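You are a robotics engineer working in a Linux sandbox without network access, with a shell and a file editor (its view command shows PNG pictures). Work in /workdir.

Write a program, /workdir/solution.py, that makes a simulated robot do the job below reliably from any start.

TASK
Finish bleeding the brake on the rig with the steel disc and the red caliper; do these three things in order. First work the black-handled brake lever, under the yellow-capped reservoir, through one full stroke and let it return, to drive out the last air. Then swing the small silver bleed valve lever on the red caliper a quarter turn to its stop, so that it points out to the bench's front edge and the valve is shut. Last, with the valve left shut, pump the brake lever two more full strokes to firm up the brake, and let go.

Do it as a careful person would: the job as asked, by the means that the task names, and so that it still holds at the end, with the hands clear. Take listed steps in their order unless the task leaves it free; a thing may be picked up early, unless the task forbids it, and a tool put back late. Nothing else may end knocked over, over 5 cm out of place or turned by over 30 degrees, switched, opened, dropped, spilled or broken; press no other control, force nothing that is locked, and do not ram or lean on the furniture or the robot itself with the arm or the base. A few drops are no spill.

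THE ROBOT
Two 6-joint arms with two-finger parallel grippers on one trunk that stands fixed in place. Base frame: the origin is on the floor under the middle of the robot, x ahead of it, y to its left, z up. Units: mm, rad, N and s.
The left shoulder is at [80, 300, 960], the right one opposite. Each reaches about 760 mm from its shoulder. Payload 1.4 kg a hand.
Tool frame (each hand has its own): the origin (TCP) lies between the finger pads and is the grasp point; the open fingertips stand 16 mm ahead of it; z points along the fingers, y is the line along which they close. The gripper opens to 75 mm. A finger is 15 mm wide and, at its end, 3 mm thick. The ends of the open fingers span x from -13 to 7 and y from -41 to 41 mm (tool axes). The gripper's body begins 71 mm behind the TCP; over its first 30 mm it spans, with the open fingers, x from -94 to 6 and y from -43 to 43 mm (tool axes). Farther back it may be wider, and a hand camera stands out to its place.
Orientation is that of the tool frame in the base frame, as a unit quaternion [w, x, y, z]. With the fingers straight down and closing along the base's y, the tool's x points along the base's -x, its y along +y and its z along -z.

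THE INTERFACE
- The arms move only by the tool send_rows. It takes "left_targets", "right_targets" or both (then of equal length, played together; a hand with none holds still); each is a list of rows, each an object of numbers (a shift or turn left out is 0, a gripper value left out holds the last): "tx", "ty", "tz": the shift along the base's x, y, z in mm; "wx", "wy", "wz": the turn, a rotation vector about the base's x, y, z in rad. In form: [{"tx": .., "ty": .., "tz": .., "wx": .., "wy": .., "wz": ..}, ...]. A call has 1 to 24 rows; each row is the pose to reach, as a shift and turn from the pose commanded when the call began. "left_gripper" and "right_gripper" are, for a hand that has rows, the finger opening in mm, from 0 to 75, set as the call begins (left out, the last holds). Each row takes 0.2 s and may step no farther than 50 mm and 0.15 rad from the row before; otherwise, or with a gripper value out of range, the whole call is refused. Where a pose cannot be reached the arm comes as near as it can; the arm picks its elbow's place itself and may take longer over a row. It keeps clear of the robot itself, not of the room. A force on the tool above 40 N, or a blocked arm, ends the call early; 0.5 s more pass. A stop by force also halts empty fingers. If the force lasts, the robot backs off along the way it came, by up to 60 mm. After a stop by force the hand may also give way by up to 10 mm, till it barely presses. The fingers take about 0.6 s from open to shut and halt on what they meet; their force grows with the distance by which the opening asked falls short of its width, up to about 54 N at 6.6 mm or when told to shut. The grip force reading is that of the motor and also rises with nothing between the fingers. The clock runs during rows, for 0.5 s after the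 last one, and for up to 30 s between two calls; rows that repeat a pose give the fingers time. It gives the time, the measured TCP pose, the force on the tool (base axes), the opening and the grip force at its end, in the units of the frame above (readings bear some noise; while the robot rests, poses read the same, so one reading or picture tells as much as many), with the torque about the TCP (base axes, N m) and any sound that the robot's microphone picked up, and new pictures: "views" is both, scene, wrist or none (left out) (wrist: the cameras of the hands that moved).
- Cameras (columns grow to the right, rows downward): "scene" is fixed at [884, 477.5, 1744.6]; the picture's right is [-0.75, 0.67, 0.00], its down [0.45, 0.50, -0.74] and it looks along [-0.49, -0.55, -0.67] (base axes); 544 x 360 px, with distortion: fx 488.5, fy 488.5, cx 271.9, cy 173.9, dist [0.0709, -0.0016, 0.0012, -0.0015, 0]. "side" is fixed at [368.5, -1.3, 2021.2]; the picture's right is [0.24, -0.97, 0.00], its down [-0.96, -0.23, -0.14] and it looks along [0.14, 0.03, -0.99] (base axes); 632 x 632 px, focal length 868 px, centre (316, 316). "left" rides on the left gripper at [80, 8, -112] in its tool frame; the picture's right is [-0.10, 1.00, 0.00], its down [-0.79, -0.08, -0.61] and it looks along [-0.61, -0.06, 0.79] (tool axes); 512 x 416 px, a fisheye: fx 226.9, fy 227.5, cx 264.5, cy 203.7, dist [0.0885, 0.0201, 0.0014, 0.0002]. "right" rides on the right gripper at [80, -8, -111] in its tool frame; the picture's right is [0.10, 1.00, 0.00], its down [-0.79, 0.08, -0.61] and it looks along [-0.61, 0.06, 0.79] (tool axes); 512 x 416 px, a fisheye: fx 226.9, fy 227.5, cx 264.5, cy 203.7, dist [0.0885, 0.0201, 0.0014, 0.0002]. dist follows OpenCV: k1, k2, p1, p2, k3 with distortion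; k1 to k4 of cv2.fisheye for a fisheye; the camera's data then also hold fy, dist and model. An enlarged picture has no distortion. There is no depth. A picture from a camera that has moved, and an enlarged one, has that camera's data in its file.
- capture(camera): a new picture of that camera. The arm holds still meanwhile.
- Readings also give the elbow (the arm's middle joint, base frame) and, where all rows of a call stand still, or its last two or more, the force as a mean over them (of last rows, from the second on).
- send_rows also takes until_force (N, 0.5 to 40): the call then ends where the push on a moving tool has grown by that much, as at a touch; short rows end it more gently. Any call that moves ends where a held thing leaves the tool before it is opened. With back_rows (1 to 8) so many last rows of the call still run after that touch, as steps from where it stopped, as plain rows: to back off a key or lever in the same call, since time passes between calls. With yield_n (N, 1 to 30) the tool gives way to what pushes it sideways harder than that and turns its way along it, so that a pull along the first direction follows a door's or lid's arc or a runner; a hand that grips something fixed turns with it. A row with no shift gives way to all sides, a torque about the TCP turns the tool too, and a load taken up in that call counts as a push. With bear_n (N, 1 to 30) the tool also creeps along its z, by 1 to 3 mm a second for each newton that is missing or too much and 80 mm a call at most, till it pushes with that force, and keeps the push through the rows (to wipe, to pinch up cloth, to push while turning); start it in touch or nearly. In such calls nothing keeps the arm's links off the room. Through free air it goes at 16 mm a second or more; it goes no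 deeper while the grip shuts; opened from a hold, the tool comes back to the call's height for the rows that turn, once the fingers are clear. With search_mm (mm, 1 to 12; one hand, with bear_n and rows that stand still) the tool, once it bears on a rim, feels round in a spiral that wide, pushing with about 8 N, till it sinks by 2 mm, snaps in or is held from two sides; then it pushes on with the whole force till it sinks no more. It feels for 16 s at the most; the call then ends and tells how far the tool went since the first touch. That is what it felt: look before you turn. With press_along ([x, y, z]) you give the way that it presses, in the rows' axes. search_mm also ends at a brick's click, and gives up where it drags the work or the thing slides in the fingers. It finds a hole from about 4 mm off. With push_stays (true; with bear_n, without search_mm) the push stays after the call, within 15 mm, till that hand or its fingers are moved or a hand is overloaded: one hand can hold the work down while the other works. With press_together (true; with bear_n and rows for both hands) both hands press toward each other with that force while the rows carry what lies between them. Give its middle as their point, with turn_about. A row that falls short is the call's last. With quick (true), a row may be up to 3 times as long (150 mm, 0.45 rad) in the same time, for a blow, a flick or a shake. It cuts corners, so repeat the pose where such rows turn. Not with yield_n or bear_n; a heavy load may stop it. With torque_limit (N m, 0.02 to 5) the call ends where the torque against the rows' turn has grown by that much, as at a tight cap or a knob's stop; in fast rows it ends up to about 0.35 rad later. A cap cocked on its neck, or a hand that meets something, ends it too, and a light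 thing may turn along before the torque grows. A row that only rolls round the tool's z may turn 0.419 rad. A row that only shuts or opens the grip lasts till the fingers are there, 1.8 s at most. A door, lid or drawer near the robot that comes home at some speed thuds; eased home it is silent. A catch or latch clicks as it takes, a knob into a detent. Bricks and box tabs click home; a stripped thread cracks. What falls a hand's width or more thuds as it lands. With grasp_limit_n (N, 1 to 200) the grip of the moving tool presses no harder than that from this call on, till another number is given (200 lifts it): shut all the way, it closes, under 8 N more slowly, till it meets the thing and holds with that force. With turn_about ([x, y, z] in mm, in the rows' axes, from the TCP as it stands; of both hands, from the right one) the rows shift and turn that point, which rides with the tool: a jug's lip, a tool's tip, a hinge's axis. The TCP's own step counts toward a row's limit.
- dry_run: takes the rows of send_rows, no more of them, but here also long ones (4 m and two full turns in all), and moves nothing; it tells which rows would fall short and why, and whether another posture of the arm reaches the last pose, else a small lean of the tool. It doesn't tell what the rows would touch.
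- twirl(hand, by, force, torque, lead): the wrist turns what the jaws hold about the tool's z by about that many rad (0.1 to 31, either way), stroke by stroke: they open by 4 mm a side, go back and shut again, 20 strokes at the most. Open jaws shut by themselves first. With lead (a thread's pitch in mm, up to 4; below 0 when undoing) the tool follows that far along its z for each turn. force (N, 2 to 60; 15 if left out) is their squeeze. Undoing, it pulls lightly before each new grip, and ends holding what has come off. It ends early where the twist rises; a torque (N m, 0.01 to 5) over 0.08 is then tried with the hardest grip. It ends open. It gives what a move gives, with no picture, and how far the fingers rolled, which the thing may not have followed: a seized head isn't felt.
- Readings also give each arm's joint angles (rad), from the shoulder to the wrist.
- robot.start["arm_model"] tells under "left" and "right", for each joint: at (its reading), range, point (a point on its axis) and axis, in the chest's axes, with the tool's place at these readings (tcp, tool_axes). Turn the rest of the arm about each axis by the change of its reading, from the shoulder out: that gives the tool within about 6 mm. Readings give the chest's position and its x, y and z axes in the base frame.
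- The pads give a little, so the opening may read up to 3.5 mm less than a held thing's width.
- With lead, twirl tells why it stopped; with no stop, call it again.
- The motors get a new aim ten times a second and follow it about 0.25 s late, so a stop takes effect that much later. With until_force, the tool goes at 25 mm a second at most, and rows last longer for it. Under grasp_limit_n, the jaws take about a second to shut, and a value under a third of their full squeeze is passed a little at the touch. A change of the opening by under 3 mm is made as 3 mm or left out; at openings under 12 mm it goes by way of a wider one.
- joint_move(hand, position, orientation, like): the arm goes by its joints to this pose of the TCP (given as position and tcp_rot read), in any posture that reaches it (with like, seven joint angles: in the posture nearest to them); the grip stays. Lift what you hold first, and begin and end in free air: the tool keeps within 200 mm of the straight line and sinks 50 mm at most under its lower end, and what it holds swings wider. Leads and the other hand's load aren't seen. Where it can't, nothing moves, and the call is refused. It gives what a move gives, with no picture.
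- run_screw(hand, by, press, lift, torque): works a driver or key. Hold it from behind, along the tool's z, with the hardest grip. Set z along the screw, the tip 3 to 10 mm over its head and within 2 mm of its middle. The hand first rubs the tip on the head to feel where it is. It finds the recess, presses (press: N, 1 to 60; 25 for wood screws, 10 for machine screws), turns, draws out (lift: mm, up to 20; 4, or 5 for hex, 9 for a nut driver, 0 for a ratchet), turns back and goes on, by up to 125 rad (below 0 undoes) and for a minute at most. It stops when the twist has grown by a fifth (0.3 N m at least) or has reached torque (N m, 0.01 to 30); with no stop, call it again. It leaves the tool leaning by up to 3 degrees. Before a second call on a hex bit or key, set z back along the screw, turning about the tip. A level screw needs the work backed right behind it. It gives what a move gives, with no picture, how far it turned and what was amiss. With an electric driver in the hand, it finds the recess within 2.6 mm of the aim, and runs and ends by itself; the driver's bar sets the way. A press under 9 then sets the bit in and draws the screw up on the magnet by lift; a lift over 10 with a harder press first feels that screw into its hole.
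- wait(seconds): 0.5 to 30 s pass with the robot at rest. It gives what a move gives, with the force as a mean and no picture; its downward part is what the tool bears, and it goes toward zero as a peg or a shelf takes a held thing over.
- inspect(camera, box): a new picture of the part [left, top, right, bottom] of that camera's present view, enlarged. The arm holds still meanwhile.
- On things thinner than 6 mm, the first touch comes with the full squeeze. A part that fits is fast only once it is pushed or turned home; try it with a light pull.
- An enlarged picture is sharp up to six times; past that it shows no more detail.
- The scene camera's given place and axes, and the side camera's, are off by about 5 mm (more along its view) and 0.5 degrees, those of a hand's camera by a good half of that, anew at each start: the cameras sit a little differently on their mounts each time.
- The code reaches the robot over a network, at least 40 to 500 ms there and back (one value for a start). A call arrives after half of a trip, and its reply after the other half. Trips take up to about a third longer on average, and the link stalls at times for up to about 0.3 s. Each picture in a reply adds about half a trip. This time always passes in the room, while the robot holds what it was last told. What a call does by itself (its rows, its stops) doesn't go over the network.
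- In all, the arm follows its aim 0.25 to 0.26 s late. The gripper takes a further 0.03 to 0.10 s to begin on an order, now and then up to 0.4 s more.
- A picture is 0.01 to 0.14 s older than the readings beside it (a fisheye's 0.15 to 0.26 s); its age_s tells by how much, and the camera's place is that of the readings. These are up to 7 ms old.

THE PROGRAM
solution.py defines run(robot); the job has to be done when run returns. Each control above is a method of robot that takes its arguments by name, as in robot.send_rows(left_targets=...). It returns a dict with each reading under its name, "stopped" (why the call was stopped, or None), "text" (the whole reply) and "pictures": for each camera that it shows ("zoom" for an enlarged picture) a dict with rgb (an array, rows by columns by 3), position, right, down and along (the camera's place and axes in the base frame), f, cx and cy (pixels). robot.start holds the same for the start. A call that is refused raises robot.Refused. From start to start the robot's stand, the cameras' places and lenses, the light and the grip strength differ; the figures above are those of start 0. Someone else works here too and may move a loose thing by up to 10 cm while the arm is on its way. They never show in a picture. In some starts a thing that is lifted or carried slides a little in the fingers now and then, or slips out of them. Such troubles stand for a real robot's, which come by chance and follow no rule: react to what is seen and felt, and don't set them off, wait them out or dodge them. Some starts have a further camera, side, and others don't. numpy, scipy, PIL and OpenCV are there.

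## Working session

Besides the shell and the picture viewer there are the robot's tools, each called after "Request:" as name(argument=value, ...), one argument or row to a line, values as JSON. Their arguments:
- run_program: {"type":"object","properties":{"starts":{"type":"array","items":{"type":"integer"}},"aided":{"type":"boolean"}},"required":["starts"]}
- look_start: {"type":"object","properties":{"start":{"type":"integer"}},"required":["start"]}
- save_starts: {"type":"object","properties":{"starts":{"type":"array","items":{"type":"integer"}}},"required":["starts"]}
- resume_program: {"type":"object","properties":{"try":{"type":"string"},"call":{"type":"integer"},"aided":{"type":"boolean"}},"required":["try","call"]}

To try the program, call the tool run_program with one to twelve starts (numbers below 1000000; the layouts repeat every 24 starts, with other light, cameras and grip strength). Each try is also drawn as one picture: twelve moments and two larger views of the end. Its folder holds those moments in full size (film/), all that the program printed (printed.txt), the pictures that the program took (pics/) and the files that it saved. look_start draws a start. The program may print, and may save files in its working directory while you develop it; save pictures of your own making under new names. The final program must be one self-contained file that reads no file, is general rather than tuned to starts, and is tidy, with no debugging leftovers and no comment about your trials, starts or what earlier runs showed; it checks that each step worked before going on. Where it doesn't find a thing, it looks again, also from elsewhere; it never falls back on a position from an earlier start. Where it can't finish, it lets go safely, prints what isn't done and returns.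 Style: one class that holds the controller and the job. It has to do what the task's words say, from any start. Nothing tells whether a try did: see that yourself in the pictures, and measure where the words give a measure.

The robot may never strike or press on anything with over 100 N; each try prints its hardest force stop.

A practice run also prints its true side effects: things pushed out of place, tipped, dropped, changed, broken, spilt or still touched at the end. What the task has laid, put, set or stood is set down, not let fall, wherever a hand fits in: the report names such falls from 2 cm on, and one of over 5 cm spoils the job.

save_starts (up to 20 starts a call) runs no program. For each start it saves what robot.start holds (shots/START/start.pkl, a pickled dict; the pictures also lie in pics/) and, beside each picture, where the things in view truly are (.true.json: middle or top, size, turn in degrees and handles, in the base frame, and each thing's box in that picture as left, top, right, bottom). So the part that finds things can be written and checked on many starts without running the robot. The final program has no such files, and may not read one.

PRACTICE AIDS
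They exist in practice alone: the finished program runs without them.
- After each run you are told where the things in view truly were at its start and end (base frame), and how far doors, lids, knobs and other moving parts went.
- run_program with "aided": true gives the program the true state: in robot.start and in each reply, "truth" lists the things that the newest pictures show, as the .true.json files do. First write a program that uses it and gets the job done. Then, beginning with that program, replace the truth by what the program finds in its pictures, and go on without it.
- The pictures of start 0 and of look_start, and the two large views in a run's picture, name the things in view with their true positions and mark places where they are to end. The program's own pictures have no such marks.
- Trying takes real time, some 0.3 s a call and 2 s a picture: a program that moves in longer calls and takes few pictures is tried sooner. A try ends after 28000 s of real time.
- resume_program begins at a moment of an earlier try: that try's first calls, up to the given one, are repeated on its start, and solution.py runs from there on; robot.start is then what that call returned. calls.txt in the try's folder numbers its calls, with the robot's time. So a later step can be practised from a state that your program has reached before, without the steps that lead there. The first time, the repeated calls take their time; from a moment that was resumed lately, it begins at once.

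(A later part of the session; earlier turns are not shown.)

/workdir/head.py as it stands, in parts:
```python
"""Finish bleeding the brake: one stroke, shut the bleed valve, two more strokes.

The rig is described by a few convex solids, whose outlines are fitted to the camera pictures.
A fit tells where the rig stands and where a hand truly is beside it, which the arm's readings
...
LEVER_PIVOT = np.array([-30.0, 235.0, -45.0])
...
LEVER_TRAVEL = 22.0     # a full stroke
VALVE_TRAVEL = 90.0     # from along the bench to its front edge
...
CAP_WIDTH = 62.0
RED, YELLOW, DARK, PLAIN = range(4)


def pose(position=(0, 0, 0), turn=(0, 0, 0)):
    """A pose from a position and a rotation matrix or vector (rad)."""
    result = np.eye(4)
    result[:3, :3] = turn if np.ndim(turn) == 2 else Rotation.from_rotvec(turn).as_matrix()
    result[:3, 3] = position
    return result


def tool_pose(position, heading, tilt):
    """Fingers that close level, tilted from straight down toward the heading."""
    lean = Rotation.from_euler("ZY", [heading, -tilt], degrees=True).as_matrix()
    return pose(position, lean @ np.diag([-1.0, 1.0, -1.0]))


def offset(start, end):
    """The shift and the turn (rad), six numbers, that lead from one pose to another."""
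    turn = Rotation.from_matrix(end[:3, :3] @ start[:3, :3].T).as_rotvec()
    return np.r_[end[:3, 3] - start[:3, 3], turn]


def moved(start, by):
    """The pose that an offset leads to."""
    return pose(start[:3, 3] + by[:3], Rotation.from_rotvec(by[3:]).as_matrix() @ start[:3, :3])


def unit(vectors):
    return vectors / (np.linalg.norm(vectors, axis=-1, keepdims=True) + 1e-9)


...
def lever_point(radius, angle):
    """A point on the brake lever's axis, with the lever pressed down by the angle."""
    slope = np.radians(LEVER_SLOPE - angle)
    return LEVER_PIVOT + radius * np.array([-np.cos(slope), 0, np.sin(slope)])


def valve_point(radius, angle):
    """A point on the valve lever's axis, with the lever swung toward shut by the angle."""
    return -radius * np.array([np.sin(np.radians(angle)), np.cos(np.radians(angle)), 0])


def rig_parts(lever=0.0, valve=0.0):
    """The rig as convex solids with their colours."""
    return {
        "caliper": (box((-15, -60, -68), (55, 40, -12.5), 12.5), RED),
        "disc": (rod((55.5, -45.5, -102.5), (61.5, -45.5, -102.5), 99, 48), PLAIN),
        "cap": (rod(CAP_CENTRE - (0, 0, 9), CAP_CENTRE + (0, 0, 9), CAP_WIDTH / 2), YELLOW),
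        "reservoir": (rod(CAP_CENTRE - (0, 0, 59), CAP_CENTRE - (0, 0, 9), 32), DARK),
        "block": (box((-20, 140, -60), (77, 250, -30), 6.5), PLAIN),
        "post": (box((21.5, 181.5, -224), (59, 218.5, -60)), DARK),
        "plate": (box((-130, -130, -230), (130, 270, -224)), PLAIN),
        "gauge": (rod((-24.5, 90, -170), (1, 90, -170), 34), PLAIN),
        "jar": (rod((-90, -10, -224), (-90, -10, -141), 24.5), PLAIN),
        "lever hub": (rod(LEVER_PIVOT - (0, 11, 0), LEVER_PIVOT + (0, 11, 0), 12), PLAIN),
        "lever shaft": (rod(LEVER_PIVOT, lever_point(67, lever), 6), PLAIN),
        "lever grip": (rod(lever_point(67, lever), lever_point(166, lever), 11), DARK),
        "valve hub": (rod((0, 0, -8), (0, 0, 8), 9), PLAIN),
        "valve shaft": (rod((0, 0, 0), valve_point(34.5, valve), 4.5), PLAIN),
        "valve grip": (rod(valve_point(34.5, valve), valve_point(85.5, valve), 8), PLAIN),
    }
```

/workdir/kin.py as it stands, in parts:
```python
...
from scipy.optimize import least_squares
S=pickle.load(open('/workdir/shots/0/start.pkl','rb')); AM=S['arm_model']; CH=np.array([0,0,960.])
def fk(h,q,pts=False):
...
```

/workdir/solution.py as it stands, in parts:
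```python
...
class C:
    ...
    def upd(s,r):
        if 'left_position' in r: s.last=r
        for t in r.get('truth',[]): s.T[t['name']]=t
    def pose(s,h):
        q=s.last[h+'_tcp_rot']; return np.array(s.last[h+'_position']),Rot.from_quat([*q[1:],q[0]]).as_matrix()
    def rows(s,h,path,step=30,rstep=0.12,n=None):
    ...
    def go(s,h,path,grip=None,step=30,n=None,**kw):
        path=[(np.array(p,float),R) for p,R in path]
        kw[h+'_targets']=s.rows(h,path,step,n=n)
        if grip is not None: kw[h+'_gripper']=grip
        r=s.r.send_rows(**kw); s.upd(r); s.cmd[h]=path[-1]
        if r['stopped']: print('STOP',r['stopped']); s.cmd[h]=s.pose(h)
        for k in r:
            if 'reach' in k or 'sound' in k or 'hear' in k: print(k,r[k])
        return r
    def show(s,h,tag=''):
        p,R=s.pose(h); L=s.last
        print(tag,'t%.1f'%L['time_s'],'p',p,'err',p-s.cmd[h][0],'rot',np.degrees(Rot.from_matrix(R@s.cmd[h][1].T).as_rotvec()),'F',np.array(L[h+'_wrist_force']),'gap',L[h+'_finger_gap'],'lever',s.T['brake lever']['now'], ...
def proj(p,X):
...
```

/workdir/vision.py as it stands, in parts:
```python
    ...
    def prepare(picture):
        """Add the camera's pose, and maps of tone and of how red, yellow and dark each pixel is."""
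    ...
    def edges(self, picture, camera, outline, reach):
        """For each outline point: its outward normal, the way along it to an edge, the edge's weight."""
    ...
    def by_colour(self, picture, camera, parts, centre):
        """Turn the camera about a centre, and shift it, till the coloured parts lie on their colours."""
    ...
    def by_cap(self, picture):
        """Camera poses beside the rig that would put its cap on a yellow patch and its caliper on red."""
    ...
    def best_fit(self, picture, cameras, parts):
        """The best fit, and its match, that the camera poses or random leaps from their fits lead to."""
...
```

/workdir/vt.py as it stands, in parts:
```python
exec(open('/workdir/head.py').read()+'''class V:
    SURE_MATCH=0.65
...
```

```bash
cd /workdir && cat > cls.py <<'EOF'
def lever_grasp(angle=0.0):
    """The left tool on the brake lever's handle, near its end."""
    return tool_pose(lever_point(145, angle) - (0, 0, 2), 0, 46 + 0.7 * angle)


def valve_grasp(angle):
    """The right tool on the valve lever's handle, as nearly in line with it as the arm allows."""
    return tool_pose(valve_point(71, angle) - (0, 0, 3), np.clip(VALVE_TRAVEL - angle, 0, 60), 84)


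class BrakeBleeder:
    """The arms' controller, the fitting of the rig to pictures, and the job."""

    SURE_MATCH = 0.66       # ends the search for a better fit
    LEAST_MATCH = 0.58      # below this a fit is not believed
    HEADINGS = Rotation.from_euler("z", np.arange(-48, 49, 3)[:, None], degrees=True).as_matrix()
    JOINT_STIFFNESS = 80e3  # of the shoulder and the elbow, N mm per rad
    MOST_FORCE = 33.0
    ATTEMPTS = 4
    VIEWS = {"left": tool_pose(LEVER_PIVOT + (-170, 0, 100), 0, 48),
             "right": tool_pose((-110, -100, 70), 30, 65)}

    def __init__(self, robot):
        self.robot = robot
        self.state = dict(robot.start)
        self.random = np.random.default_rng(0)
        self.aim = {hand: self.reading(hand) for hand in SIDES}     # the pose last commanded
        self.error = {hand: np.zeros(6) for hand in SIDES}          # from a hand's true pose to its reading
        self.rig = None                                             # the rig's pose in the base frame
        self.valve = 0.0                                            # how far the valve has been swung

    # The job

    def work(self):
        steps = [("find the rig", self.find_rig),
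                 ("work the brake lever through one stroke", lambda: self.pump(1)),
                 ("shut the bleed valve", self.shut_valve),
                 ("pump the brake lever twice more", lambda: self.pump(2))]
        try:
            while steps:
                steps[0][1]()
                steps.pop(0)
            print("The brake is bled and its valve is shut.")
        except (RuntimeError, self.robot.Refused) as trouble:
            print(f"Not done: {'; '.join(name for name, _ in steps)} ({trouble}).")

    def find_rig(self):
        """Seek the rig with the fixed cameras, then with the raised hands' cameras."""
        fixed = [name for name in ("side", "scene") if name in self.robot.start["pictures"]]
        found = any(self.sight(self.robot.start["pictures"][name]) for name in fixed)
        for hand, side in SIDES.items():
            self.travel(hand, [tool_pose((380, 300 * side, 980), 0, 10), tool_pose((370, 300 * side, 1100), 0, 45)])
            self.park(hand)
        for heading, (hand, side) in itertools.product((20, 35, 0, -20), SIDES.items()):
            if found:
                break
            self.park(hand, heading)
            found = any(self.sight(self.capture(name)) for name in [hand] + fixed)
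        if not found:
            raise RuntimeError("no camera shows the rig")

    def pump(self, strokes):
        """Work the brake lever through so many full strokes."""
        for _ in range(self.ATTEMPTS):
            self.survey("left")
            above = lever_grasp() @ pose((0, 0, -35))
            if self.take("left", lever_grasp(), above, 75, 22):
                while strokes and self.stroke():
                    strokes -= 1
            self.let_go("left", above, 75)
            self.travel("left", [self.target("left", self.VIEWS["left"])])
            if not strokes:
                return self.park("left")
        raise RuntimeError("the brake lever did not go through its stroke")

    def stroke(self):
        """Press the held brake lever to its stop and lead it back. Tell whether it did both."""
        rest, height = self.aim["left"], self.place("left")[2, 3]
        full = self.turn("left", LEVER_PIVOT, (0, -1, 0), lever_grasp, 0.0, LEVER_TRAVEL, 3.0)
        self.move("left", [moved(rest, np.array([0, 0, 6, 0, 0, 0]))], 8)
        return full and self.place("left")[2, 3] > height - 5

    def shut_valve(self):
        """Swing the valve lever to its stop, and see that it points to the bench's front edge."""
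        self.valve = self.valve_angle(*self.survey("right"))
        for _ in range(self.ATTEMPTS):
            grasp, at_stop = valve_grasp(self.valve), False
            if self.take("right", grasp, grasp @ pose((0, 0, -50)), 62, 16):
                at_stop = self.turn("right", np.zeros(3), (0, 0, -1), valve_grasp, self.valve, VALVE_TRAVEL, 12.0)
            self.let_go("right", self.place("right") @ pose((0, 0, -55)), 62)
            self.valve = self.valve_angle(*self.survey("right"))
            if self.valve > VALVE_TRAVEL - (5 if at_stop else 2):
                return self.park("right")
        raise RuntimeError("the valve lever did not reach its stop")

    # Handling a lever

    def take(self, hand, grasp, standoff, opening, width):
        """Come to a handle by sight and shut the fingers. Tell whether they hold it."""
        self.travel(hand, [self.target(hand, standoff)], opening)
        self.look(hand)
        self.settle(hand, standoff, 4.0)
        self.settle(hand, grasp, 4.0)
        self.look(hand)
        self.settle(hand, grasp, 2.0)
        self.move(hand, [self.aim[hand]] * 4, opening=0)
        return self.state[hand + "_finger_gap"] > width - 4.5

    def turn(self, hand, pivot, axis, grasp, start, stop, doubt):
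        """Lead a held lever from its start angle round its axis. Tell whether it stalled at its stop."""
        axis, axes = np.array(axis), self.rig[:3, :3]
        first = np.cross(axis, self.place(hand)[:3, 3] - pivot)
        lean = offset(self.target(hand, grasp(start)), self.aim[hand])
        angles = []
        for _ in range(60):
            way = np.cross(axis, self.place(hand)[:3, 3] - pivot)
            angle = start + np.degrees(np.arctan2(np.cross(first, way) @ axis, first @ way))
            angles.append(angle)
            force = np.array(self.state[hand + "_wrist_force"])
            self.trace(hand, angle, force)
            if self.state[hand + "_finger_gap"] < 8 or angle > stop + 3 * doubt:
                return False
            stalled = len(angles) > 2 and np.radians(angle - angles[-3]) * np.linalg.norm(way) < 3.5
            if np.linalg.norm(force) > self.MOST_FORCE or (stalled and angle > stop - doubt):
                return angle > stop - doubt
            way = axes @ unit(way)
            aim = moved(self.target(hand, grasp(min(angle, stop))), lean)
            aim[:3, 3] = self.aim[hand][:3, 3] + 10 * way + 0.5 * self.give(hand) @ (force - way * (force @ way))
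            if not self.move(hand, [aim], 6):
                return False
        return False

    def trace(self, *_):
        pass

    def let_go(self, hand, standoff, opening):
        """Stop pushing, open the fingers and draw back."""
        self.move(hand, [self.reading(hand)], 10)
        self.move(hand, [self.aim[hand]] * 3, opening=opening)
        self.aim[hand] = self.reading(hand)
        self.move(hand, [self.target(hand, standoff)], 15)

    # The arms

    def reading(self, hand):
        """A tool's pose in the base frame, as the motors tell it."""
        turn = Rotation.from_quat(np.roll(self.state[hand + "_tcp_rot"], -1))
        return pose(self.state[hand + "_position"], turn.as_matrix())

    def place(self, hand):
        """A tool's true pose in the rig's frame."""
        return np.linalg.inv(self.rig) @ moved(self.reading(hand), -self.error[hand])

    def target(self, hand, place):
        """What a tool reads when it truly has this pose in the rig's frame."""
        return moved(self.rig @ place, self.error[hand])

    def give(self, hand):
        """The matrix that tells how far the soft shoulder and elbow give under a force on the tool."""
        model = self.robot.start["arm_model"][hand]
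        link = pose(self.state["chest position"], np.transpose(self.state["chest axes"]))
        sweeps = []
        for angle, at, point, axis in zip(self.state[hand + "_joint angles"][:4], model["at"], model["point"], model["axis"]):
            link = link @ pose(point, np.multiply(axis, angle - at))
            sweeps.append(np.cross(link[:3, :3] @ axis, self.state[hand + "_position"] - link[:3, 3]))
            link = link @ pose(np.negative(point))
        return np.transpose(sweeps) @ sweeps / self.JOINT_STIFFNESS

    def move(self, hand, aims, step=30.0, opening=None):
        """Command a hand through poses, in rows of at most the step. Tell whether nothing stopped it."""
        path = [self.aim[hand]]
        for aim in aims:
            start, way = path[-1], offset(path[-1], aim)
            count = int(max(np.linalg.norm(way[:3]) / step, np.linalg.norm(way[3:]) / 0.12)) + 1
            path += [moved(start, way * (row + 1) / count) for row in range(count)]
        for first in range(1, len(path), 24):
            part = path[first:first + 24]
            rows = [dict(zip(ROW_KEYS, offset(self.aim[hand], aim).tolist())) for aim in part]
            grip = {} if opening is None else {hand + "_gripper": opening}
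            self.state.update(self.robot.send_rows(**{hand + "_targets": rows}, **grip))
            if self.state["stopped"]:
                self.aim[hand] = self.reading(hand)
                return False
            self.aim[hand] = part[-1]
        return True

    def travel(self, hand, aims, opening=None):
        """Move through free air."""
        if not self.move(hand, aims, 30, opening):
            raise RuntimeError(f"the {hand} arm was stopped on its way")

    def settle(self, hand, place, tolerance):
        """Bring a tool to a pose in the rig's frame, aiming past it by what the joints' friction holds back."""
        target = self.target(hand, place)
        for _ in range(8):
            miss = offset(self.reading(hand), target)
            if abs(miss[:3]).max() < tolerance:
                break
            aim = moved(self.aim[hand], miss)
            if np.linalg.norm(offset(target, aim)[:3]) > 22 or not self.move(hand, [aim], 12):
                break

    def park(self, hand, inward=20):
        """Hold a hand high before the trunk, clear of the bench, with its camera toward it."""
        self.travel(hand, [tool_pose((380, 280 * SIDES[hand], 1200), -inward * SIDES[hand], 60)])

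    # Seeing

    def capture(self, camera):
        self.state.update(self.robot.wait(seconds=0.5))
        return self.robot.capture(camera=camera)["pictures"][camera]

    def sight(self, picture):
        """Seek the rig anywhere in a picture. Tell whether it was found."""
        picture = self.prepare(picture)
        camera, match = self.best_fit(picture, self.by_cap(picture), rig_parts())
        if match >= self.LEAST_MATCH:
            rig = picture["pose"] @ np.linalg.inv(camera)
            self.rig = pose(rig[:3, 3], (0, 0, np.arctan2(rig[1, 0], rig[0, 0])))
        return match >= self.LEAST_MATCH

    def look(self, hand, anywhere=False):
        """Learn from its camera where a hand truly is. Give the picture and the camera's pose, or None."""
        picture, parts = self.prepare(self.capture(hand)), rig_parts(valve=self.valve)
        mount = np.linalg.inv(self.reading(hand)) @ picture["pose"]
        guess = self.place(hand) @ mount
        guesses = self.by_colour(picture, guess, parts, self.place(hand)[:3, 3])[:3]
        camera, match = self.best_fit(picture, [guess] + guesses + (self.by_cap(picture) if anywhere else []), parts)
        self.seen = match
        if match < self.LEAST_MATCH:
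            return None
        self.error[hand] = offset(self.rig @ camera @ np.linalg.inv(mount), self.reading(hand))
        return picture, camera

    def survey(self, hand):
        """Look at the whole rig from before a hand's lever, and from other places if it does not show."""
        for attempt, shift in enumerate([(0, 0, 0), (-30, 0, 20), (-50, 40, 40), (-50, -40, 40), (-90, 0, 30)]):
            self.travel(hand, [self.target(hand, pose(shift) @ self.VIEWS[hand])])
            view = self.look(hand, anywhere=attempt > 0)
            if view:
                return view
        raise RuntimeError(f"the {hand} hand's camera does not show the rig")

    def valve_angle(self, picture, camera):
        """The angle at which the valve lever's outline lies best on the picture's edges."""
        angles, scores = np.arange(-6, VALVE_TRAVEL + 7, 1.5), []
        for angle in angles:
            outline = self.outline(picture, camera, rig_parts(valve=angle), 2.0)
            handle = [part[outline[3] == "valve grip"] for part in outline]
            _, distance, weight = self.edges(picture, camera, handle, 1.5)
            scores.append(np.mean(np.sqrt(weight) * np.exp(-distance ** 2)))
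        self.scores = scores
        return float(angles[np.argmax(scores)].clip(0, VALVE_TRAVEL))
EOF
python3 - <<'EOF'
s=open('/workdir/head.py').read()
if 'SIDES' not in s:
    s=s.replace("RED, YELLOW, DARK, PLAIN = range(4)\n","RED, YELLOW, DARK, PLAIN = range(4)\nSIDES = {\"left\": 1, \"right\": -1}\nROW_KEYS = (\"tx\", \"ty\", \"tz\", \"wx\", \"wy\", \"wz\")\n")
open('/workdir/head.py','w').write(s.rstrip()+'\n\n\n')
EOF
cat > dev.py <<'EOF'


import pickle
np.set_printoptions(precision=1,suppress=True,linewidth=220)
class Dev(BrakeBleeder):
    def __init__(s,robot):
        s.log=open('log.txt','w'); s.D=[]; s.T={}
        super().__init__(robot); s.tr()
    def p(s,*a): print('t%.0f'%s.state['time_s'],*a,file=s.log,flush=True)
    def tr(s):
        for t in s.state.get('truth',[]): s.T[t['name']]=t
        return 'L %s V %s G %s'%tuple(s.T.get(n,{}).get('now') for n in ('brake lever','bleed valve lever','brake bleeding rig gauge needle'))
    def trace(s,h,angle,force):
        s.p(' turn %.1f'%angle,'F',force,'lag',offset(s.aim[h],s.reading(h))*[1,1,1,57.3,57.3,57.3],'pl',s.place(h)[:3,3],'gap',s.state[h+'_finger_gap'],s.tr())
    def move(s,h,aims,step=30.,opening=None):
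        for k in list(s.state):
            if 'reach' in k or k=='heard': del s.state[k]
        r=super().move(h,aims,step,opening)
        for k in s.state:
            if 'reach' in k or k=='heard' or (k=='stopped' and s.state[k]): s.p('  !!',k,s.state[k])
        return r
    def look(s,h,anywhere=False):
        r=super().look(h,anywhere); s.p('look',h,'%.2f'%s.seen,'err',s.error[h]*[1,1,1,57.3,57.3,57.3],'pl',s.place(h)[:3,3],s.tr())
        if r: s.D.append((h,{k:v for k,v in r[0].items() if k not in('tone','colours')},r[1],s.valve,s.T.get('bleed valve lever',{}).get('now'),s.reading(h),s.state[h+'_finger_gap']))
        return r
    def settle(s,h,pl,tol):
        t=s.state['time_s']; super().settle(h,pl,tol); s.p('settle',offset(pl,s.place(h))*[1,1,1,57.3,57.3,57.3],'%.1fs'%(s.state['time_s']-t),s.tr())
    def take(s,h,*a):
        r=super().take(h,*a); s.p('take',h,r,s.state[h+'_finger_gap'],s.state[h+'_gripper_force'],s.place(h)[:3,3],s.tr()); return r
    def stroke(s):
        r=super().stroke(); s.p('stroke',r,s.place('left')[:3,3],np.array(s.state['left_wrist_force']),s.tr()); return r
    def let_go(s,h,*a):
        super().let_go(h,*a); s.p('let go',s.tr())
    def valve_angle(s,*a):
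        r=super().valve_angle(*a); s.p('valve',r,'score %.2f med %.2f'%(max(s.scores),np.median(s.scores)),s.tr()); return r
    def sight(s,p):
        r=super().sight(p); s.p('sight',r,None if s.rig is None else offset(np.eye(4),s.rig)*[1,1,1,57.3,57.3,57.3]); return r
def run(robot):
    d=Dev(robot)
    try: d.work()
    finally: pickle.dump(d.D,open('looks.pkl','wb'))
EOF
cat > mk.sh <<'EOF'
#!/bin/sh
cd /workdir
{ cat head.py cls.py; echo; sed '1{/^$/d}' vision.py; cat ${1:-dev.py}; } > solution.py
python3 -c "import ast;ast.parse(open('solution.py').read())"
EOF
chmod +x mk.sh; python3 - <<'EOF'
s=open('/workdir/cls.py').read()
s=s.replace('''        target = self.target(hand, place)
        for _ in range(8):
            miss = offset(self.reading(hand), target)
            if abs(miss[:3]).max() < tolerance:
                break
            aim = moved(self.aim[hand], miss)
            if np.linalg.norm(offset(target, aim)[:3]) > 22 or not self.move(hand, [aim], 12):
                break
''','''        target = self.target(hand, place)
        for _ in range(8):
            miss = offset(self.reading(hand), target)
            if abs(miss[:3]).max() < tolerance:
                break
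            lead = offset(self.reading(hand), self.aim[hand]).clip(-MOST_LEAD, MOST_LEAD)
            if not self.move(hand, [moved(target, lead)], 12):
                break
''').replace("-MOST_LEAD, MOST_LEAD","-self.MOST_LEAD, self.MOST_LEAD").replace("    ATTEMPTS = 4\n","    MOST_LEAD = np.array([15, 15, 15, 0.05, 0.05, 0.05])\n    ATTEMPTS = 4\n")
open('/workdir/cls.py','w').write(s)
EOF
./mk.sh
```

```text
(no output)
```

Request:
run_program(
  starts=[16],
  aided=true,
)

```text
start 16: the program ran to its end; ended at 205 s after 156 calls; force stops 1, the hardest at 40 N; side effects: none; picture: runs/007_start16/film.png
truly, at the start (base frame, mm): brake lever middle [544.0, 115.0, 1066.0], turned to -0.0 degrees (shut 0.0, open 22.0); bleed valve lever middle [650.0, -158.0, 1090.0], turned to 90.0 degrees (shut 0.0, open 90.0); sleeved wire middle [480.0, 300.0, 863.0], turned 90.0 degrees; tarnished points cover middle [530.0, 380.0, 873.0], turned 90.0 degrees; crankcase cover middle [570.0, -420.0, 875.0], turned 90.0 degrees; locating dowel middle [570.0, -420.0, 894.0], slid to 0.0 (shut 0.0, open 10.0); brake fluid cup middle [650.0, 220.0, 895.0], turned 90.0 degrees; cordless heat gun middle [689.0, 378.0, 890.0], turned 90.0 degrees; bolt middle [606.0, 561.0, 866.0], turned -147.0 degrees; rubber mallet middle [750.0, -410.0, 889.0], turned 90.0 degrees; drill drawer middle [600.0, 550.0, 724.0], slid to 0.0 (shut 0.0, open 340.0); brake bleeding rig gauge needle middle [627.0, -23.0, 913.0], turned to -0.0 degrees (shut 0.0, open 270.0); heat gun switch middle [762.0, 340.0, 943.0], turned to -0.0 degrees (shut 0.0, open 56.0); polishing mop middle [650.0, 561.0, 1040.0], turned to 0.0 degrees (shut 0.0, open 360.0); brake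 fluid reservoir middle [685.0, 65.0, 1085.0], slid to -0.0 (shut 0.0, open 0.0); brake fluid reservoir cap middle [685.0, 65.0, 1120.0], turned 90.0 degrees
truly, at the end (base frame, mm): brake lever middle [544.0, 115.0, 1066.0], turned to -0.0 degrees (shut 0.0, open 22.0); bleed valve lever middle [612.0, -120.0, 1090.0], turned to -0.0 degrees (shut 0.0, open 90.0); sleeved wire middle [480.0, 300.0, 863.0], turned 90.0 degrees; tarnished points cover middle [530.0, 380.0, 873.0], turned 90.0 degrees; brake fluid reservoir cap middle [685.0, 65.0, 1120.0], turned 90.0 degrees; brake fluid reservoir middle [685.0, 65.0, 1085.0], slid to -0.0 (shut 0.0, open 0.0); brake fluid cup middle [650.0, 220.0, 895.0], turned 90.0 degrees; locating dowel middle [570.0, -420.0, 894.0], slid to 0.0 (shut 0.0, open 10.0); air box lid middle [632.0, -585.0, 1201.0], turned to -0.0 degrees (shut 0.0, open 100.0); polishing mop middle [650.0, 561.0, 1040.0], turned to 0.0 degrees (shut 0.0, open 360.0); crankcase cover middle [570.0, -420.0, 875.0], turned 90.0 degrees; cordless heat gun middle [689.0, 378.0, 890.0], turned 90.0 degrees; heat gun switch middle [762.0, 340.0, 943.0], turned to -0.0 degrees (shut 0.0, open 56.0)
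truly, parts that move: brake lever turns from 0 (shut) to 22 (open) degrees: -0 at the start, -0 to 22 on the way, -0 at the end; bleed valve lever turns from 0 (shut) to 90 (open) degrees: 90 at the start, -0 to 90 on the way, -0 at the end; locating dowel slides from 0 (shut) to 10 (open) mm: 0 at the start, 0 to 0 on the way, 0 at the end; drill drawer slides from 0 (shut) to 340 (open) mm: 0 at the start, 0 to 0 on the way, 0 at the end; brake bleeding rig gauge needle turns from 0 (shut) to 270 (open) degrees: -0 at the start, -0 to 93.6 on the way, 0.5 at the end; heat gun switch turns from 0 (shut) to 56 (open) degrees: -0 at the start, -0 to -0 on the way, -0 at the end; polishing mop turns from 0 (shut) to 360 (open) degrees: 0 at the start, 0 to 0 on the way, 0 at the end; brake fluid reservoir slides from 0 (shut) to 0 (open) mm: -0 at the start, -0 to -0 on the way, -0 at the end
The brake is bled and its valve is shut.
```

```bash
cd /workdir && cut -c1-200 runs/007_start16/log.txt
```

```text
t0 sight True [ 649.4 -121.4 1084.2    0.     0.    -0.3]
t12 look left 0.84 err [-1.7 -8.1 16.5 -2.4 -3.8 -0. ] pl [-198.5  245.6   39.6] L -0.0 V 90.0 G -0.0
t15 look left 0.84 err [-0.8 -8.1 18.3 -2.6 -3.7 -0.1] pl [-193.6  236.7    9.2] L -0.0 V 90.0 G -0.0
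t17 settle [-0.8 -1.  -0.7 -0.2 -0.2  0. ] 1.7s L -0.0 V 90.0 G -0.0
t19 settle [ 0.  -0.9  0.1 -0.2 -0.1 -0.1] 2.2s L -0.0 V 90.0 G -0.0
t20 look left 0.83 err [ 0.6 -5.4 18.  -2.4 -3.7  0.1] pl [-170.8  231.3   -6.7] L -0.0 V 90.0 G -0.0
t22 settle [ 0.3  0.7 -1.3  0.2  0.1 -0.2] 1.7s L -0.0 V 90.0 G -0.0
t24 take left True 22.0 50.6 [-168.6  234.6   -9.2] L -0.0 V 90.0 G -0.0
t24  turn 0.0 F [-2.9  1.9  0.5] lag [-1.6 -1.7  2.6 -0.6 -0.2 -0.3] pl [-168.6  234.6   -9.2] gap 22.0 L -0.0 V 90.0 G -0.0
t25  turn 0.4 F [ 2.5 -3.6  6.2] lag [ 0.8 -2.5  9.5 -0.9 -1.1 -0.4] pl [-169.1  234.9  -10.2] gap 22.0 L 0.4 V 90.0 G -0.0
t26  turn 2.0 F [-0.3  1.2  4.9] lag [ 2.5 -1.1 16.1 -1.  -2.2 -0.4] pl [-170.9  232.4  -13.9] gap 22.0 L 1.9 V 90.0 G -0.0
t27  turn 4.0 F [ 1.9 -1.   7.2] lag [ 3.6 -1.3 20.3 -1.  -3.1 -0.4] pl [-172.   233.   -18.8] gap 22.0 L 4.0 V 90.0 G -0.0
t28  turn 6.1 F [ 1.  -1.7  8.4] lag [ 4.3 -0.9 25.4 -1.1 -3.8 -0.5] pl [-173.3  232.5  -23.8] gap 22.0 L 6.1 V 90.0 G -0.0
t29  turn 7.9 F [ 0.7 -0.1  9.8] lag [ 5.1  0.2 30.5 -1.2 -4.4 -0.4] pl [-174.8  231.6  -28.4] gap 22.0 L 8.2 V 90.0 G -0.0
t30  turn 9.6 F [-0.5  0.8 10.2] lag [ 5.8  0.7 36.3 -1.2 -4.6 -0.3] pl [-175.4  231.8  -32.5] gap 22.0 L 9.8 V 90.0 G -0.0
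t31  turn 11.6 F [-1.5  1.  11.3] lag [ 6.1  0.3 41.1 -1.2 -5.6 -0.2] pl [-176.2  231.8  -37.6] gap 22.0 L 11.9 V 90.0 G -0.0
t32  turn 13.7 F [-5.8  3.5 11.5] lag [ 7.   0.8 45.7 -1.3 -6.2  0.1] pl [-176.2  232.6  -43. ] gap 22.0 L 14.0 V 90.0 G -0.0
t33  turn 15.9 F [-6.   0.6 12.6] lag [ 7.8 -0.  51.  -1.4 -7.1  0.3] pl [-176.5  233.4  -48.7] gap 22.0 L 16.4 V 90.0 G -0.0
t34  turn 18.4 F [-7.8  2.8 12.9] lag [ 9.6  1.3 56.  -1.5 -7.7  0.6] pl [-176.5  233.2  -55.1] gap 22.0 L 18.9 V 90.0 G -0.0
t35   !! heard thud
t35  turn 21.3 F [-10.3   3.5  14.6] lag [10.9  0.9 61.5 -1.6 -9.   1. ] pl [-176.3  233.4  -62.5] gap 22.0 L 22.0 V 90.0 G -0.0
t36  turn 22.2 F [-14.6   2.9  17.5] lag [ 11.9  -0.   73.9  -1.8 -10.6   1.4] pl [-176.4  233.5  -64.9] gap 22.2 L 22.0 V 90.0 G -0.0
t38  turn 24.0 F [-19.    8.   18.6] lag [ 14.6   0.5  86.5  -2.2 -12.4   1.9] pl [-176.5  233.1  -69.5] gap 22.2 L 22.0 V 90.0 G -0.0
t39  turn 24.8 F [-23.9   9.6  22.8] lag [ 16.6  -3.2 105.7  -4.4 -15.9   2.2] pl [-176.7  233.4  -71.7] gap 22.2 L 22.0 V 90.0 G -0.0
t44 stroke True [-168.3  234.2  -10.9] [-8.5  4.4 -2.6] L -0.0 V 90.0 G -0.0
t48 let go L -0.0 V 90.0 G -0.0
t54 look right 0.80 err [ 9.5  0.6 -6.9 -0.7  3.  -1.1] pl [-122.9 -104.7   73.9] L -0.0 V 90.0 G -0.0
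t54 valve 1.5 score 0.53 med 0.15 L -0.0 V 90.0 G -0.0
t58 look right 0.69 err [17.8  4.4 -4.9 -0.3  3.4 -1.4] pl [ -36.6 -115.     2. ] L -0.0 V 90.0 G -0.0
t60 settle [-0.8 -1.1 -0.5  0.4  0.1 -0.1] 1.7s L -0.0 V 90.0 G -0.0
t62 settle [-1.2 -3.6  0.4  0.  -0.2  0.1] 1.6s L -0.0 V 90.0 G -0.0
t63 look right 0.58 err [17.8  4.4 -4.9 -0.3  3.4 -1.4] pl [ -2.8 -74.7  -1.7] L -0.0 V 90.0 G -0.0
t67 settle [ 0.8 -0.2  0.7 -0.3 -0.3  0.3] 4.3s L -0.0 V 90.0 G -0.0
t69 take right True 28.0 51.4 [ -5.2 -68.4  -2.1] L -0.0 V 89.9 G -0.0
t69  turn 1.5 F [-3.4 -2.1 -0.5] lag [-6.7  0.8  3.5  0.5  0.3  1.5] pl [ -5.2 -68.4  -2.1] gap 28.0 L -0.0 V 89.9 G -0.0
t70  turn 2.1 F [13.9 -1.6  3.1] lag [ 1.2  2.7  5.   0.4 -1.9  1.9] pl [ -6.2 -70.9  -2.1] gap 27.0 L -0.0 V 88.8 G -0.0
t71  turn 6.8 F [ 8.   0.4 -2.5] lag [ 5.7  1.7 -4.5 -0.2 -2.2  1.3] pl [-12.2 -71.6  -2.2] gap 24.8 L -0.0 V 84.5 G -0.0
t72  turn 12.7 F [17.3 -0.5  2. ] lag [ 8.6 -1.6  2.5 -0.8 -3.5  0.2] pl [-19.3 -69.6  -2.7] gap 22.8 L -0.0 V 79.3 G -0.0
t73  turn 17.6 F [16.9 -1.1  0.2] lag [ 13.9 -11.3  -3.5  -1.4  -3.4  -1.6] pl [-25.4 -68.2  -2.9] gap 21.8 L -0.0 V 75.1 G -0.0
t75  turn 22.0 F [14.  -5.1 -0.1] lag [ 19.3 -22.4  -4.   -2.   -3.5  -3.6] pl [-31.  -66.8  -3.1] gap 20.8 L -0.0 V 71.1 G -0.0
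t76  turn 26.4 F [13.4 -4.5  0.3] lag [ 23.3 -27.3  -3.9  -2.3  -3.9  -5. ] pl [-36.4 -65.2  -3.3] gap 19.5 L -0.0 V 66.9 G -0.0
t77  turn 31.3 F [15.6 -6.4 -1.4] lag [ 26.5 -34.1  -4.7  -3.   -4.   -6.3] pl [-42.6 -62.9  -3.4] gap 18.0 L -0.0 V 62.4 G -0.0
t78  turn 34.9 F [12.7 -9.1  0.4] lag [ 31.2 -42.2  -1.   -3.1  -4.6  -7.6] pl [-46.8 -60.4  -4. ] gap 17.5 L -0.0 V 58.5 G -0.0
t79  turn 40.8 F [17.5 -8.1  0.7] lag [ 31.9 -45.5  -2.2  -3.6  -4.6  -8.8] pl [-54.2 -56.7  -4. ] gap 17.2 L -0.0 V 52.5 G -0.0
t80  turn 48.0 F [13.4 -9.8 -0.2] lag [ 31.7 -53.3  -4.6  -4.   -3.6  -9.6] pl [-62.3 -50.8  -4.4] gap 17.0 L -0.0 V 45.4 G -0.0
t82  turn 55.7 F [10.9 -9.6 -0.6] lag [ 30.  -56.9  -4.6  -4.4  -2.8 -10.2] pl [-70.4 -43.1  -5. ] gap 17.0 L -0.0 V 37.2 G -0.0
t83  turn 63.4 F [ 11.8 -10.6   0.8] lag [ 27.7 -58.9  -2.8  -4.7  -2.3 -10.5] pl [-77.8 -34.2  -5. ] gap 16.8 L -0.0 V 28.6 G -0.0
t84  turn 70.7 F [14.1 -8.7  2.8] lag [ 24.9 -60.5  -5.   -4.7  -1.2 -10.7] pl [-83.6 -24.7  -4.3] gap 16.5 L -0.0 V 20.3 G -0.0
t85  turn 77.3 F [  5.2 -13.6  -5.9] lag [ 21.  -61.1 -13.3  -4.4   0.3 -10.1] pl [-88.  -15.2  -3.4] gap 16.2 L -0.0 V 12.5 G -0.0
t86  turn 83.2 F [  5.1 -13.3   0. ] lag [ 20.2 -61.3   4.3  -4.8  -1.3  -9.4] pl [-89.8  -6.1  -3.8] gap 16.0 L -0.0 V 5.9 G -0.0
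t88  turn 87.9 F [  7.9 -12.3   1.1] lag [ 18.1 -62.2   5.1  -4.9  -1.1  -9.1] pl [-91.2   1.3  -2.9] gap 16.0 L -0.0 V 0.2 G -0.0
t88  turn 88.9 F [ -0.7 -18.1  -0.6] lag [ 14.4 -66.3   3.   -4.9   0.1  -9.5] pl [-91.7   2.8  -1.7] gap 17.5 L -0.0 V -0.0 G -0.0
t90  turn 89.4 F [ -2.9 -20.4  -0.7] lag [ 13.9 -75.5   5.2  -5.6   0.5 -11.2] pl [-91.8   3.6  -1.3] gap 18.8 L -0.0 V -0.0 G -0.0
t95 let go L -0.0 V -0.0 G -0.0
t98 look right 0.75 err [ 8.9 -1.5 -6.6 -0.9  2.9 -1.3] pl [-103.3  -91.2   72.8] L -0.0 V -0.0 G -0.0
t98 valve 90.0 score 0.51 med 0.14 L -0.0 V -0.0 G -0.0
t105 look left 0.83 err [-2.  -7.5 18.1 -2.5 -3.7 -0.1] pl [-197.1  238.    56.3] L -0.0 V -0.0 G -0.0
t108 look left 0.86 err [-0.5 -7.  17.8 -2.6 -3.7 -0. ] pl [-194.4  234.2   15.3] L -0.0 V -0.0 G -0.0
t108 settle [ 0.2 -0.8 -2.   1.   0.2  0.1] 0.0s L -0.0 V -0.0 G -0.0
t111 settle [ 1.  -1.2 -3.7  0.1  0.3 -0.2] 2.9s L -0.0 V -0.0 G -0.0
t112 look left 0.84 err [ 0.5 -5.6 18.3 -2.4 -3.7  0.1] pl [-169.5  232.3  -10.9] L -0.0 V -0.0 G -0.0
t115 settle [0.4 0.1 0.6 0.1 0.1 0.1] 2.6s L -0.0 V -0.0 G -0.0
t117 take left True 22.0 51.1 [-169.   234.9   -6.3] L -0.0 V -0.0 G -0.0
t117  turn 0.0 F [-1.1 -0.8 -0.6] lag [-0.2 -2.1  0.3 -0.5 -0.1 -0.3] pl [-169.   234.9   -6.3] gap 22.0 L -0.0 V -0.0 G -0.0
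t118  turn 0.9 F [ 3.5 -3.4  6. ] lag [ 2.3 -1.5  7.3 -0.7 -1.2 -0.2] pl [-169.8  234.2   -8.4] gap 22.0 L 0.8 V -0.0 G -0.0
t119  turn 2.5 F [ 6.3 -2.9  7.2] lag [ 3.5 -0.6 14.4 -0.7 -2.2 -0.4] pl [-171.9  231.9  -12.2] gap 22.0 L 2.4 V -0.0 G 9.5
t120  turn 4.6 F [ 3.  -1.9  8.2] lag [ 3.7  0.9 21.5 -0.8 -3.  -0.2] pl [-173.4  231.8  -17.2] gap 22.0 L 4.5 V -0.0 G 17.7
t121  turn 6.6 F [ 2.  -0.7  8.7] lag [ 4.6  2.  26.9 -0.8 -3.6 -0.2] pl [-174.6  231.3  -22.3] gap 22.0 L 6.5 V -0.0 G 26.1
t122  turn 8.7 F [-3.4  3.7  6. ] lag [ 5.1  2.7 31.6 -0.8 -4.2 -0.1] pl [-175.7  231.5  -27.6] gap 22.0 L 8.7 V -0.0 G 36.4
t123  turn 10.7 F [-0.5  0.2 10.3] lag [ 5.2  0.7 35.8 -0.9 -4.9  0.1] pl [-176.8  232.1  -32.6] gap 22.0 L 10.9 V -0.0 G 45.1
t124  turn 12.7 F [-2.4  1.5  9.5] lag [ 6.3  1.3 40.6 -0.9 -5.5  0.1] pl [-177.   232.4  -37.7] gap 22.0 L 13.0 V -0.0 G 54.7
t125  turn 14.5 F [-3.9  2.2 11. ] lag [ 6.9  1.3 46.  -1.  -6.   0.1] pl [-177.4  232.9  -42.4] gap 22.0 L 14.9 V -0.0 G 63.1
t126  turn 17.0 F [-5.6  2.2 12.2] lag [ 7.8  0.9 50.3 -1.3 -7.   0.4] pl [-177.5  233.4  -48.7] gap 22.0 L 17.3 V -0.0 G 72.8
t127  turn 19.4 F [-8.4  2.5 13.2] lag [ 8.4  0.6 55.5 -1.4 -7.9  0.3] pl [-177.9  233.6  -55. ] gap 22.0 L 19.9 V -0.0 G 84.0
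t128   !! heard thud
t128  turn 21.6 F [-11.3   4.4  14. ] lag [ 9.9  0.6 62.9 -1.6 -8.7  0.6] pl [-177.8  233.6  -60.6] gap 22.0 L 22.0 V -0.0 G 93.6
t130  turn 23.2 F [-14.5   3.4  16.4] lag [ 11.2  -0.9  73.8  -2.  -10.7   0.8] pl [-177.9  233.7  -64.9] gap 22.2 L 22.0 V -0.0 G 93.6
t131  turn 24.2 F [-20.8   6.6  19.2] lag [ 13.8  -0.5  88.5  -2.9 -12.7   1.3] pl [-177.9  233.7  -67.5] gap 22.2 L 22.0 V -0.0 G 93.6
t132  turn 25.1 F [-28.2  10.8  23.7] lag [ 17.1  -2.3 107.9  -4.6 -16.2   1.9] pl [-178.3  233.4  -69.8] gap 22.2 L 22.0 V -0.0 G 93.6
t138 stroke True [-169.1  234.1   -7.8] [-4.1  3.8 -1.9] L -0.0 V -0.0 G 0.5
t138  turn 0.0 F [-4.1  3.8 -1.9] lag [-0.3 -2.9 -7.2 -2.   0.6  0.5] pl [-169.1  234.1   -7.8] gap 22.0 L -0.0 V -0.0 G 0.5
t139  turn -0.2 F [ 4.8 -4.   4.6] lag [ 2.1 -5.4  0.6 -2.  -0.   0.6] pl [-169.   234.7   -7.3] gap 22.0 L 0.0 V -0.0 G 0.5
t140  turn 1.3 F [ 5.7 -4.   6.7] lag [ 3.7 -3.4  9.1 -2.1 -1.4  0.4] pl [-170.4  233.3  -10.8] gap 22.0 L 1.3 V -0.0 G 0.5
t141  turn 3.2 F [ 0.3 -0.3  5.7] lag [ 4.7 -1.6 16.5 -2.2 -2.   0.2] pl [-171.9  232.1  -15.4] gap 22.0 L 3.2 V -0.0 G 11.7
t142  turn 5.3 F [ 3.6 -1.6  8. ] lag [ 5.3 -1.3 20.9 -2.3 -3.   0.3] pl [-173.8  231.7  -20.4] gap 22.0 L 5.4 V -0.0 G 21.5
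t143  turn 7.3 F [0.3 0.7 6.9] lag [ 5.9 -0.3 26.4 -2.4 -3.5  0.3] pl [-174.7  231.8  -25.5] gap 22.0 L 7.5 V -0.0 G 31.0
t144  turn 9.4 F [ 1.2 -1.7  9.2] lag [ 6.5  0.4 30.9 -2.5 -4.2  0.3] pl [-175.3  233.   -30.8] gap 22.0 L 9.6 V -0.0 G 39.8
t145  turn 11.3 F [-1.9  3.4  9.8] lag [ 6.7  0.6 36.  -2.5 -4.8  0.3] pl [-176.7  231.4  -35.6] gap 22.0 L 11.6 V -0.0 G 48.6
t146  turn 13.1 F [-4.   2.3  9.7] lag [ 6.8 -1.1 41.5 -2.5 -5.2  0.4] pl [-176.8  232.6  -40.2] gap 22.0 L 13.5 V -0.0 G 56.1
t147  turn 15.6 F [-4.6  1.9 11. ] lag [ 7.7 -1.4 45.6 -2.7 -6.5  0.3] pl [-177.   233.2  -46.5] gap 22.0 L 16.0 V -0.0 G 67.5
t148  turn 17.7 F [-6.6  3.  11.8] lag [ 8.8 -1.2 51.1 -2.8 -7.   0.4] pl [-176.9  233.8  -52.1] gap 22.0 L 18.4 V -0.0 G 77.2
t149   !! heard thud
t149  turn 20.3 F [-8.   2.  13.2] lag [ 9.5 -2.2 56.7 -2.8 -8.1  0.4] pl [-177.   233.9  -58.7] gap 22.0 L 21.0 V -0.0 G 88.4
t150  turn 21.6 F [-12.    3.5  15. ] lag [10.3 -1.9 66.5 -2.9 -9.2  0.7] pl [-177.3  234.   -62.1] gap 22.0 L 22.0 V -0.0 G 93.5
t152  turn 23.6 F [-15.2   4.7  17.2] lag [ 12.4  -2.6  76.9  -2.7 -11.1   1. ] pl [-177.1  233.7  -67.4] gap 22.2 L 22.0 V -0.0 G 93.5
t153  turn 24.3 F [-22.9   8.4  19.7] lag [ 14.7  -3.6  93.4  -3.6 -13.6   1.3] pl [-177.   233.8  -69.2] gap 22.2 L 22.0 V -0.0 G 93.5
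t155   !! stopped stopped in row 5 (left hand): the force on the tool passed its limit at 40 N (the readings are from after the stop); the commanded pose is now the measured one
t157 stroke False [-169.9  232.5  -11.9] [-9.1  6.1 -0.2] L -0.0 V -0.0 G 0.4
t161 let go L -0.0 V -0.0 G 0.4
t164 look left 0.82 err [-1.7 -7.3 17.9 -2.5 -3.7 -0.1] pl [-196.1  237.7   56.4] L -0.0 V -0.0 G 0.4
t167 look left 0.85 err [-0.1 -6.  17.9 -2.6 -3.8  0.1] pl [-194.   233.4   11. ] L -0.0 V -0.0 G 0.4
t169 settle [-1.2 -0.3  1.  -0.5  0.2 -0.1] 1.7s L -0.0 V -0.0 G 0.4
t172 settle [ 0.2 -0.6 -2.7  0.1  0.5 -0.1] 3.1s L -0.0 V -0.0 G 0.4
t173 look left 0.83 err [ 0.  -5.8 18.4 -2.4 -3.8  0.1] pl [-168.4  235.   -10.2] L -0.0 V -0.0 G 0.4
t175 settle [ 0.4 -0.8 -1.2  0.1  0.3 -0.1] 1.9s L -0.0 V -0.0 G 0.4
t177 take left True 22.0 51.3 [-168.9  233.5   -8.3] L -0.0 V -0.0 G 0.4
t177  turn 0.0 F [1.  0.1 0. ] lag [ 1.1 -2.7 -6.9 -0.9  1.4  0.1] pl [-168.9  233.5   -8.3] gap 22.0 L -0.0 V -0.0 G 0.4
t178  turn 0.8 F [ 4.6 -4.1  5.3] lag [ 3.  -2.   1.4 -1.1  0.1  0.4] pl [-169.1  234.7  -10.2] gap 22.0 L 0.9 V -0.0 G 0.4
t179  turn 2.6 F [ 0.9 -0.7  3.8] lag [ 3.6 -1.   8.8 -1.2 -0.9  0.1] pl [-171.4  232.2  -14.4] gap 22.0 L 2.5 V -0.0 G 10.0
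t180  turn 4.7 F [-0.9  2.1  3.5] lag [ 4.9 -0.5 13.5 -1.3 -1.6  0.2] pl [-172.5  231.9  -19.6] gap 22.0 L 4.6 V -0.0 G 18.8
t181  turn 6.5 F [ 1.  -0.6  8.2] lag [ 5.6 -1.2 18.3 -1.4 -2.4  0.2] pl [-173.3  233.1  -24.1] gap 22.0 L 6.6 V -0.0 G 27.1
t182  turn 8.3 F [-0.1  2.3  8.7] lag [ 6.  -1.6 23.6 -1.6 -2.9  0.2] pl [-174.6  231.8  -28.6] gap 22.0 L 8.4 V -0.0 G 34.8
t183  turn 10.1 F [-1.7  1.9  7.4] lag [ 6.7 -1.5 29.  -1.7 -3.9  0.5] pl [-174.5  234.1  -33. ] gap 22.0 L 10.4 V -0.0 G 42.9
t184  turn 11.7 F [-3.3 -1.1  9.8] lag [ 7.1 -2.5 34.7 -2.2 -4.7  0.3] pl [-175.1  234.4  -37.2] gap 22.0 L 12.0 V -0.0 G 50.2
t185  turn 13.7 F [-3.8  2.3 11.3] lag [ 8.  -0.9 39.5 -2.2 -5.6  0.3] pl [-176.6  233.2  -42.2] gap 22.0 L 14.0 V -0.0 G 58.5
t186  turn 15.7 F [-5.8  1.9 11.3] lag [ 8.9 -2.  45.  -2.3 -6.1  0.2] pl [-176.6  233.1  -47.4] gap 22.0 L 16.0 V -0.0 G 67.0
t187  turn 18.0 F [-5.3  2.8 12.7] lag [10.1 -1.3 50.5 -2.4 -7.1  0.5] pl [-176.7  233.8  -53.2] gap 22.0 L 18.5 V -0.0 G 77.5
t189   !! heard thud
t189  turn 20.5 F [-8.6  2.5 13.5] lag [10.3 -2.5 56.  -2.9 -7.8  0.5] pl [-176.7  234.1  -59.6] gap 22.0 L 21.0 V -0.0 G 88.5
t190  turn 21.8 F [-13.9   4.5  16.3] lag [11.7 -2.5 66.2 -3.2 -9.   1.1] pl [-176.4  234.3  -63. ] gap 22.0 L 22.0 V -0.0 G 93.2
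t191  turn 23.9 F [-17.1   5.9  17.4] lag [ 13.7  -3.8  77.7  -3.8 -11.2   1.3] pl [-176.5  234.   -68.4] gap 22.2 L 22.0 V -0.0 G 93.2
t193  turn 24.7 F [-26.3   9.6  21. ] lag [ 16.4  -5.8  95.5  -5.  -13.6   1.5] pl [-176.3  234.   -70.5] gap 22.0 L 22.0 V -0.0 G 93.2
t198 stroke True [-168.9  232.5   -8.6] [-4.1  4.1 -4. ] L -0.0 V -0.0 G 0.5
t201 let go L -0.0 V -0.0 G 0.5
```

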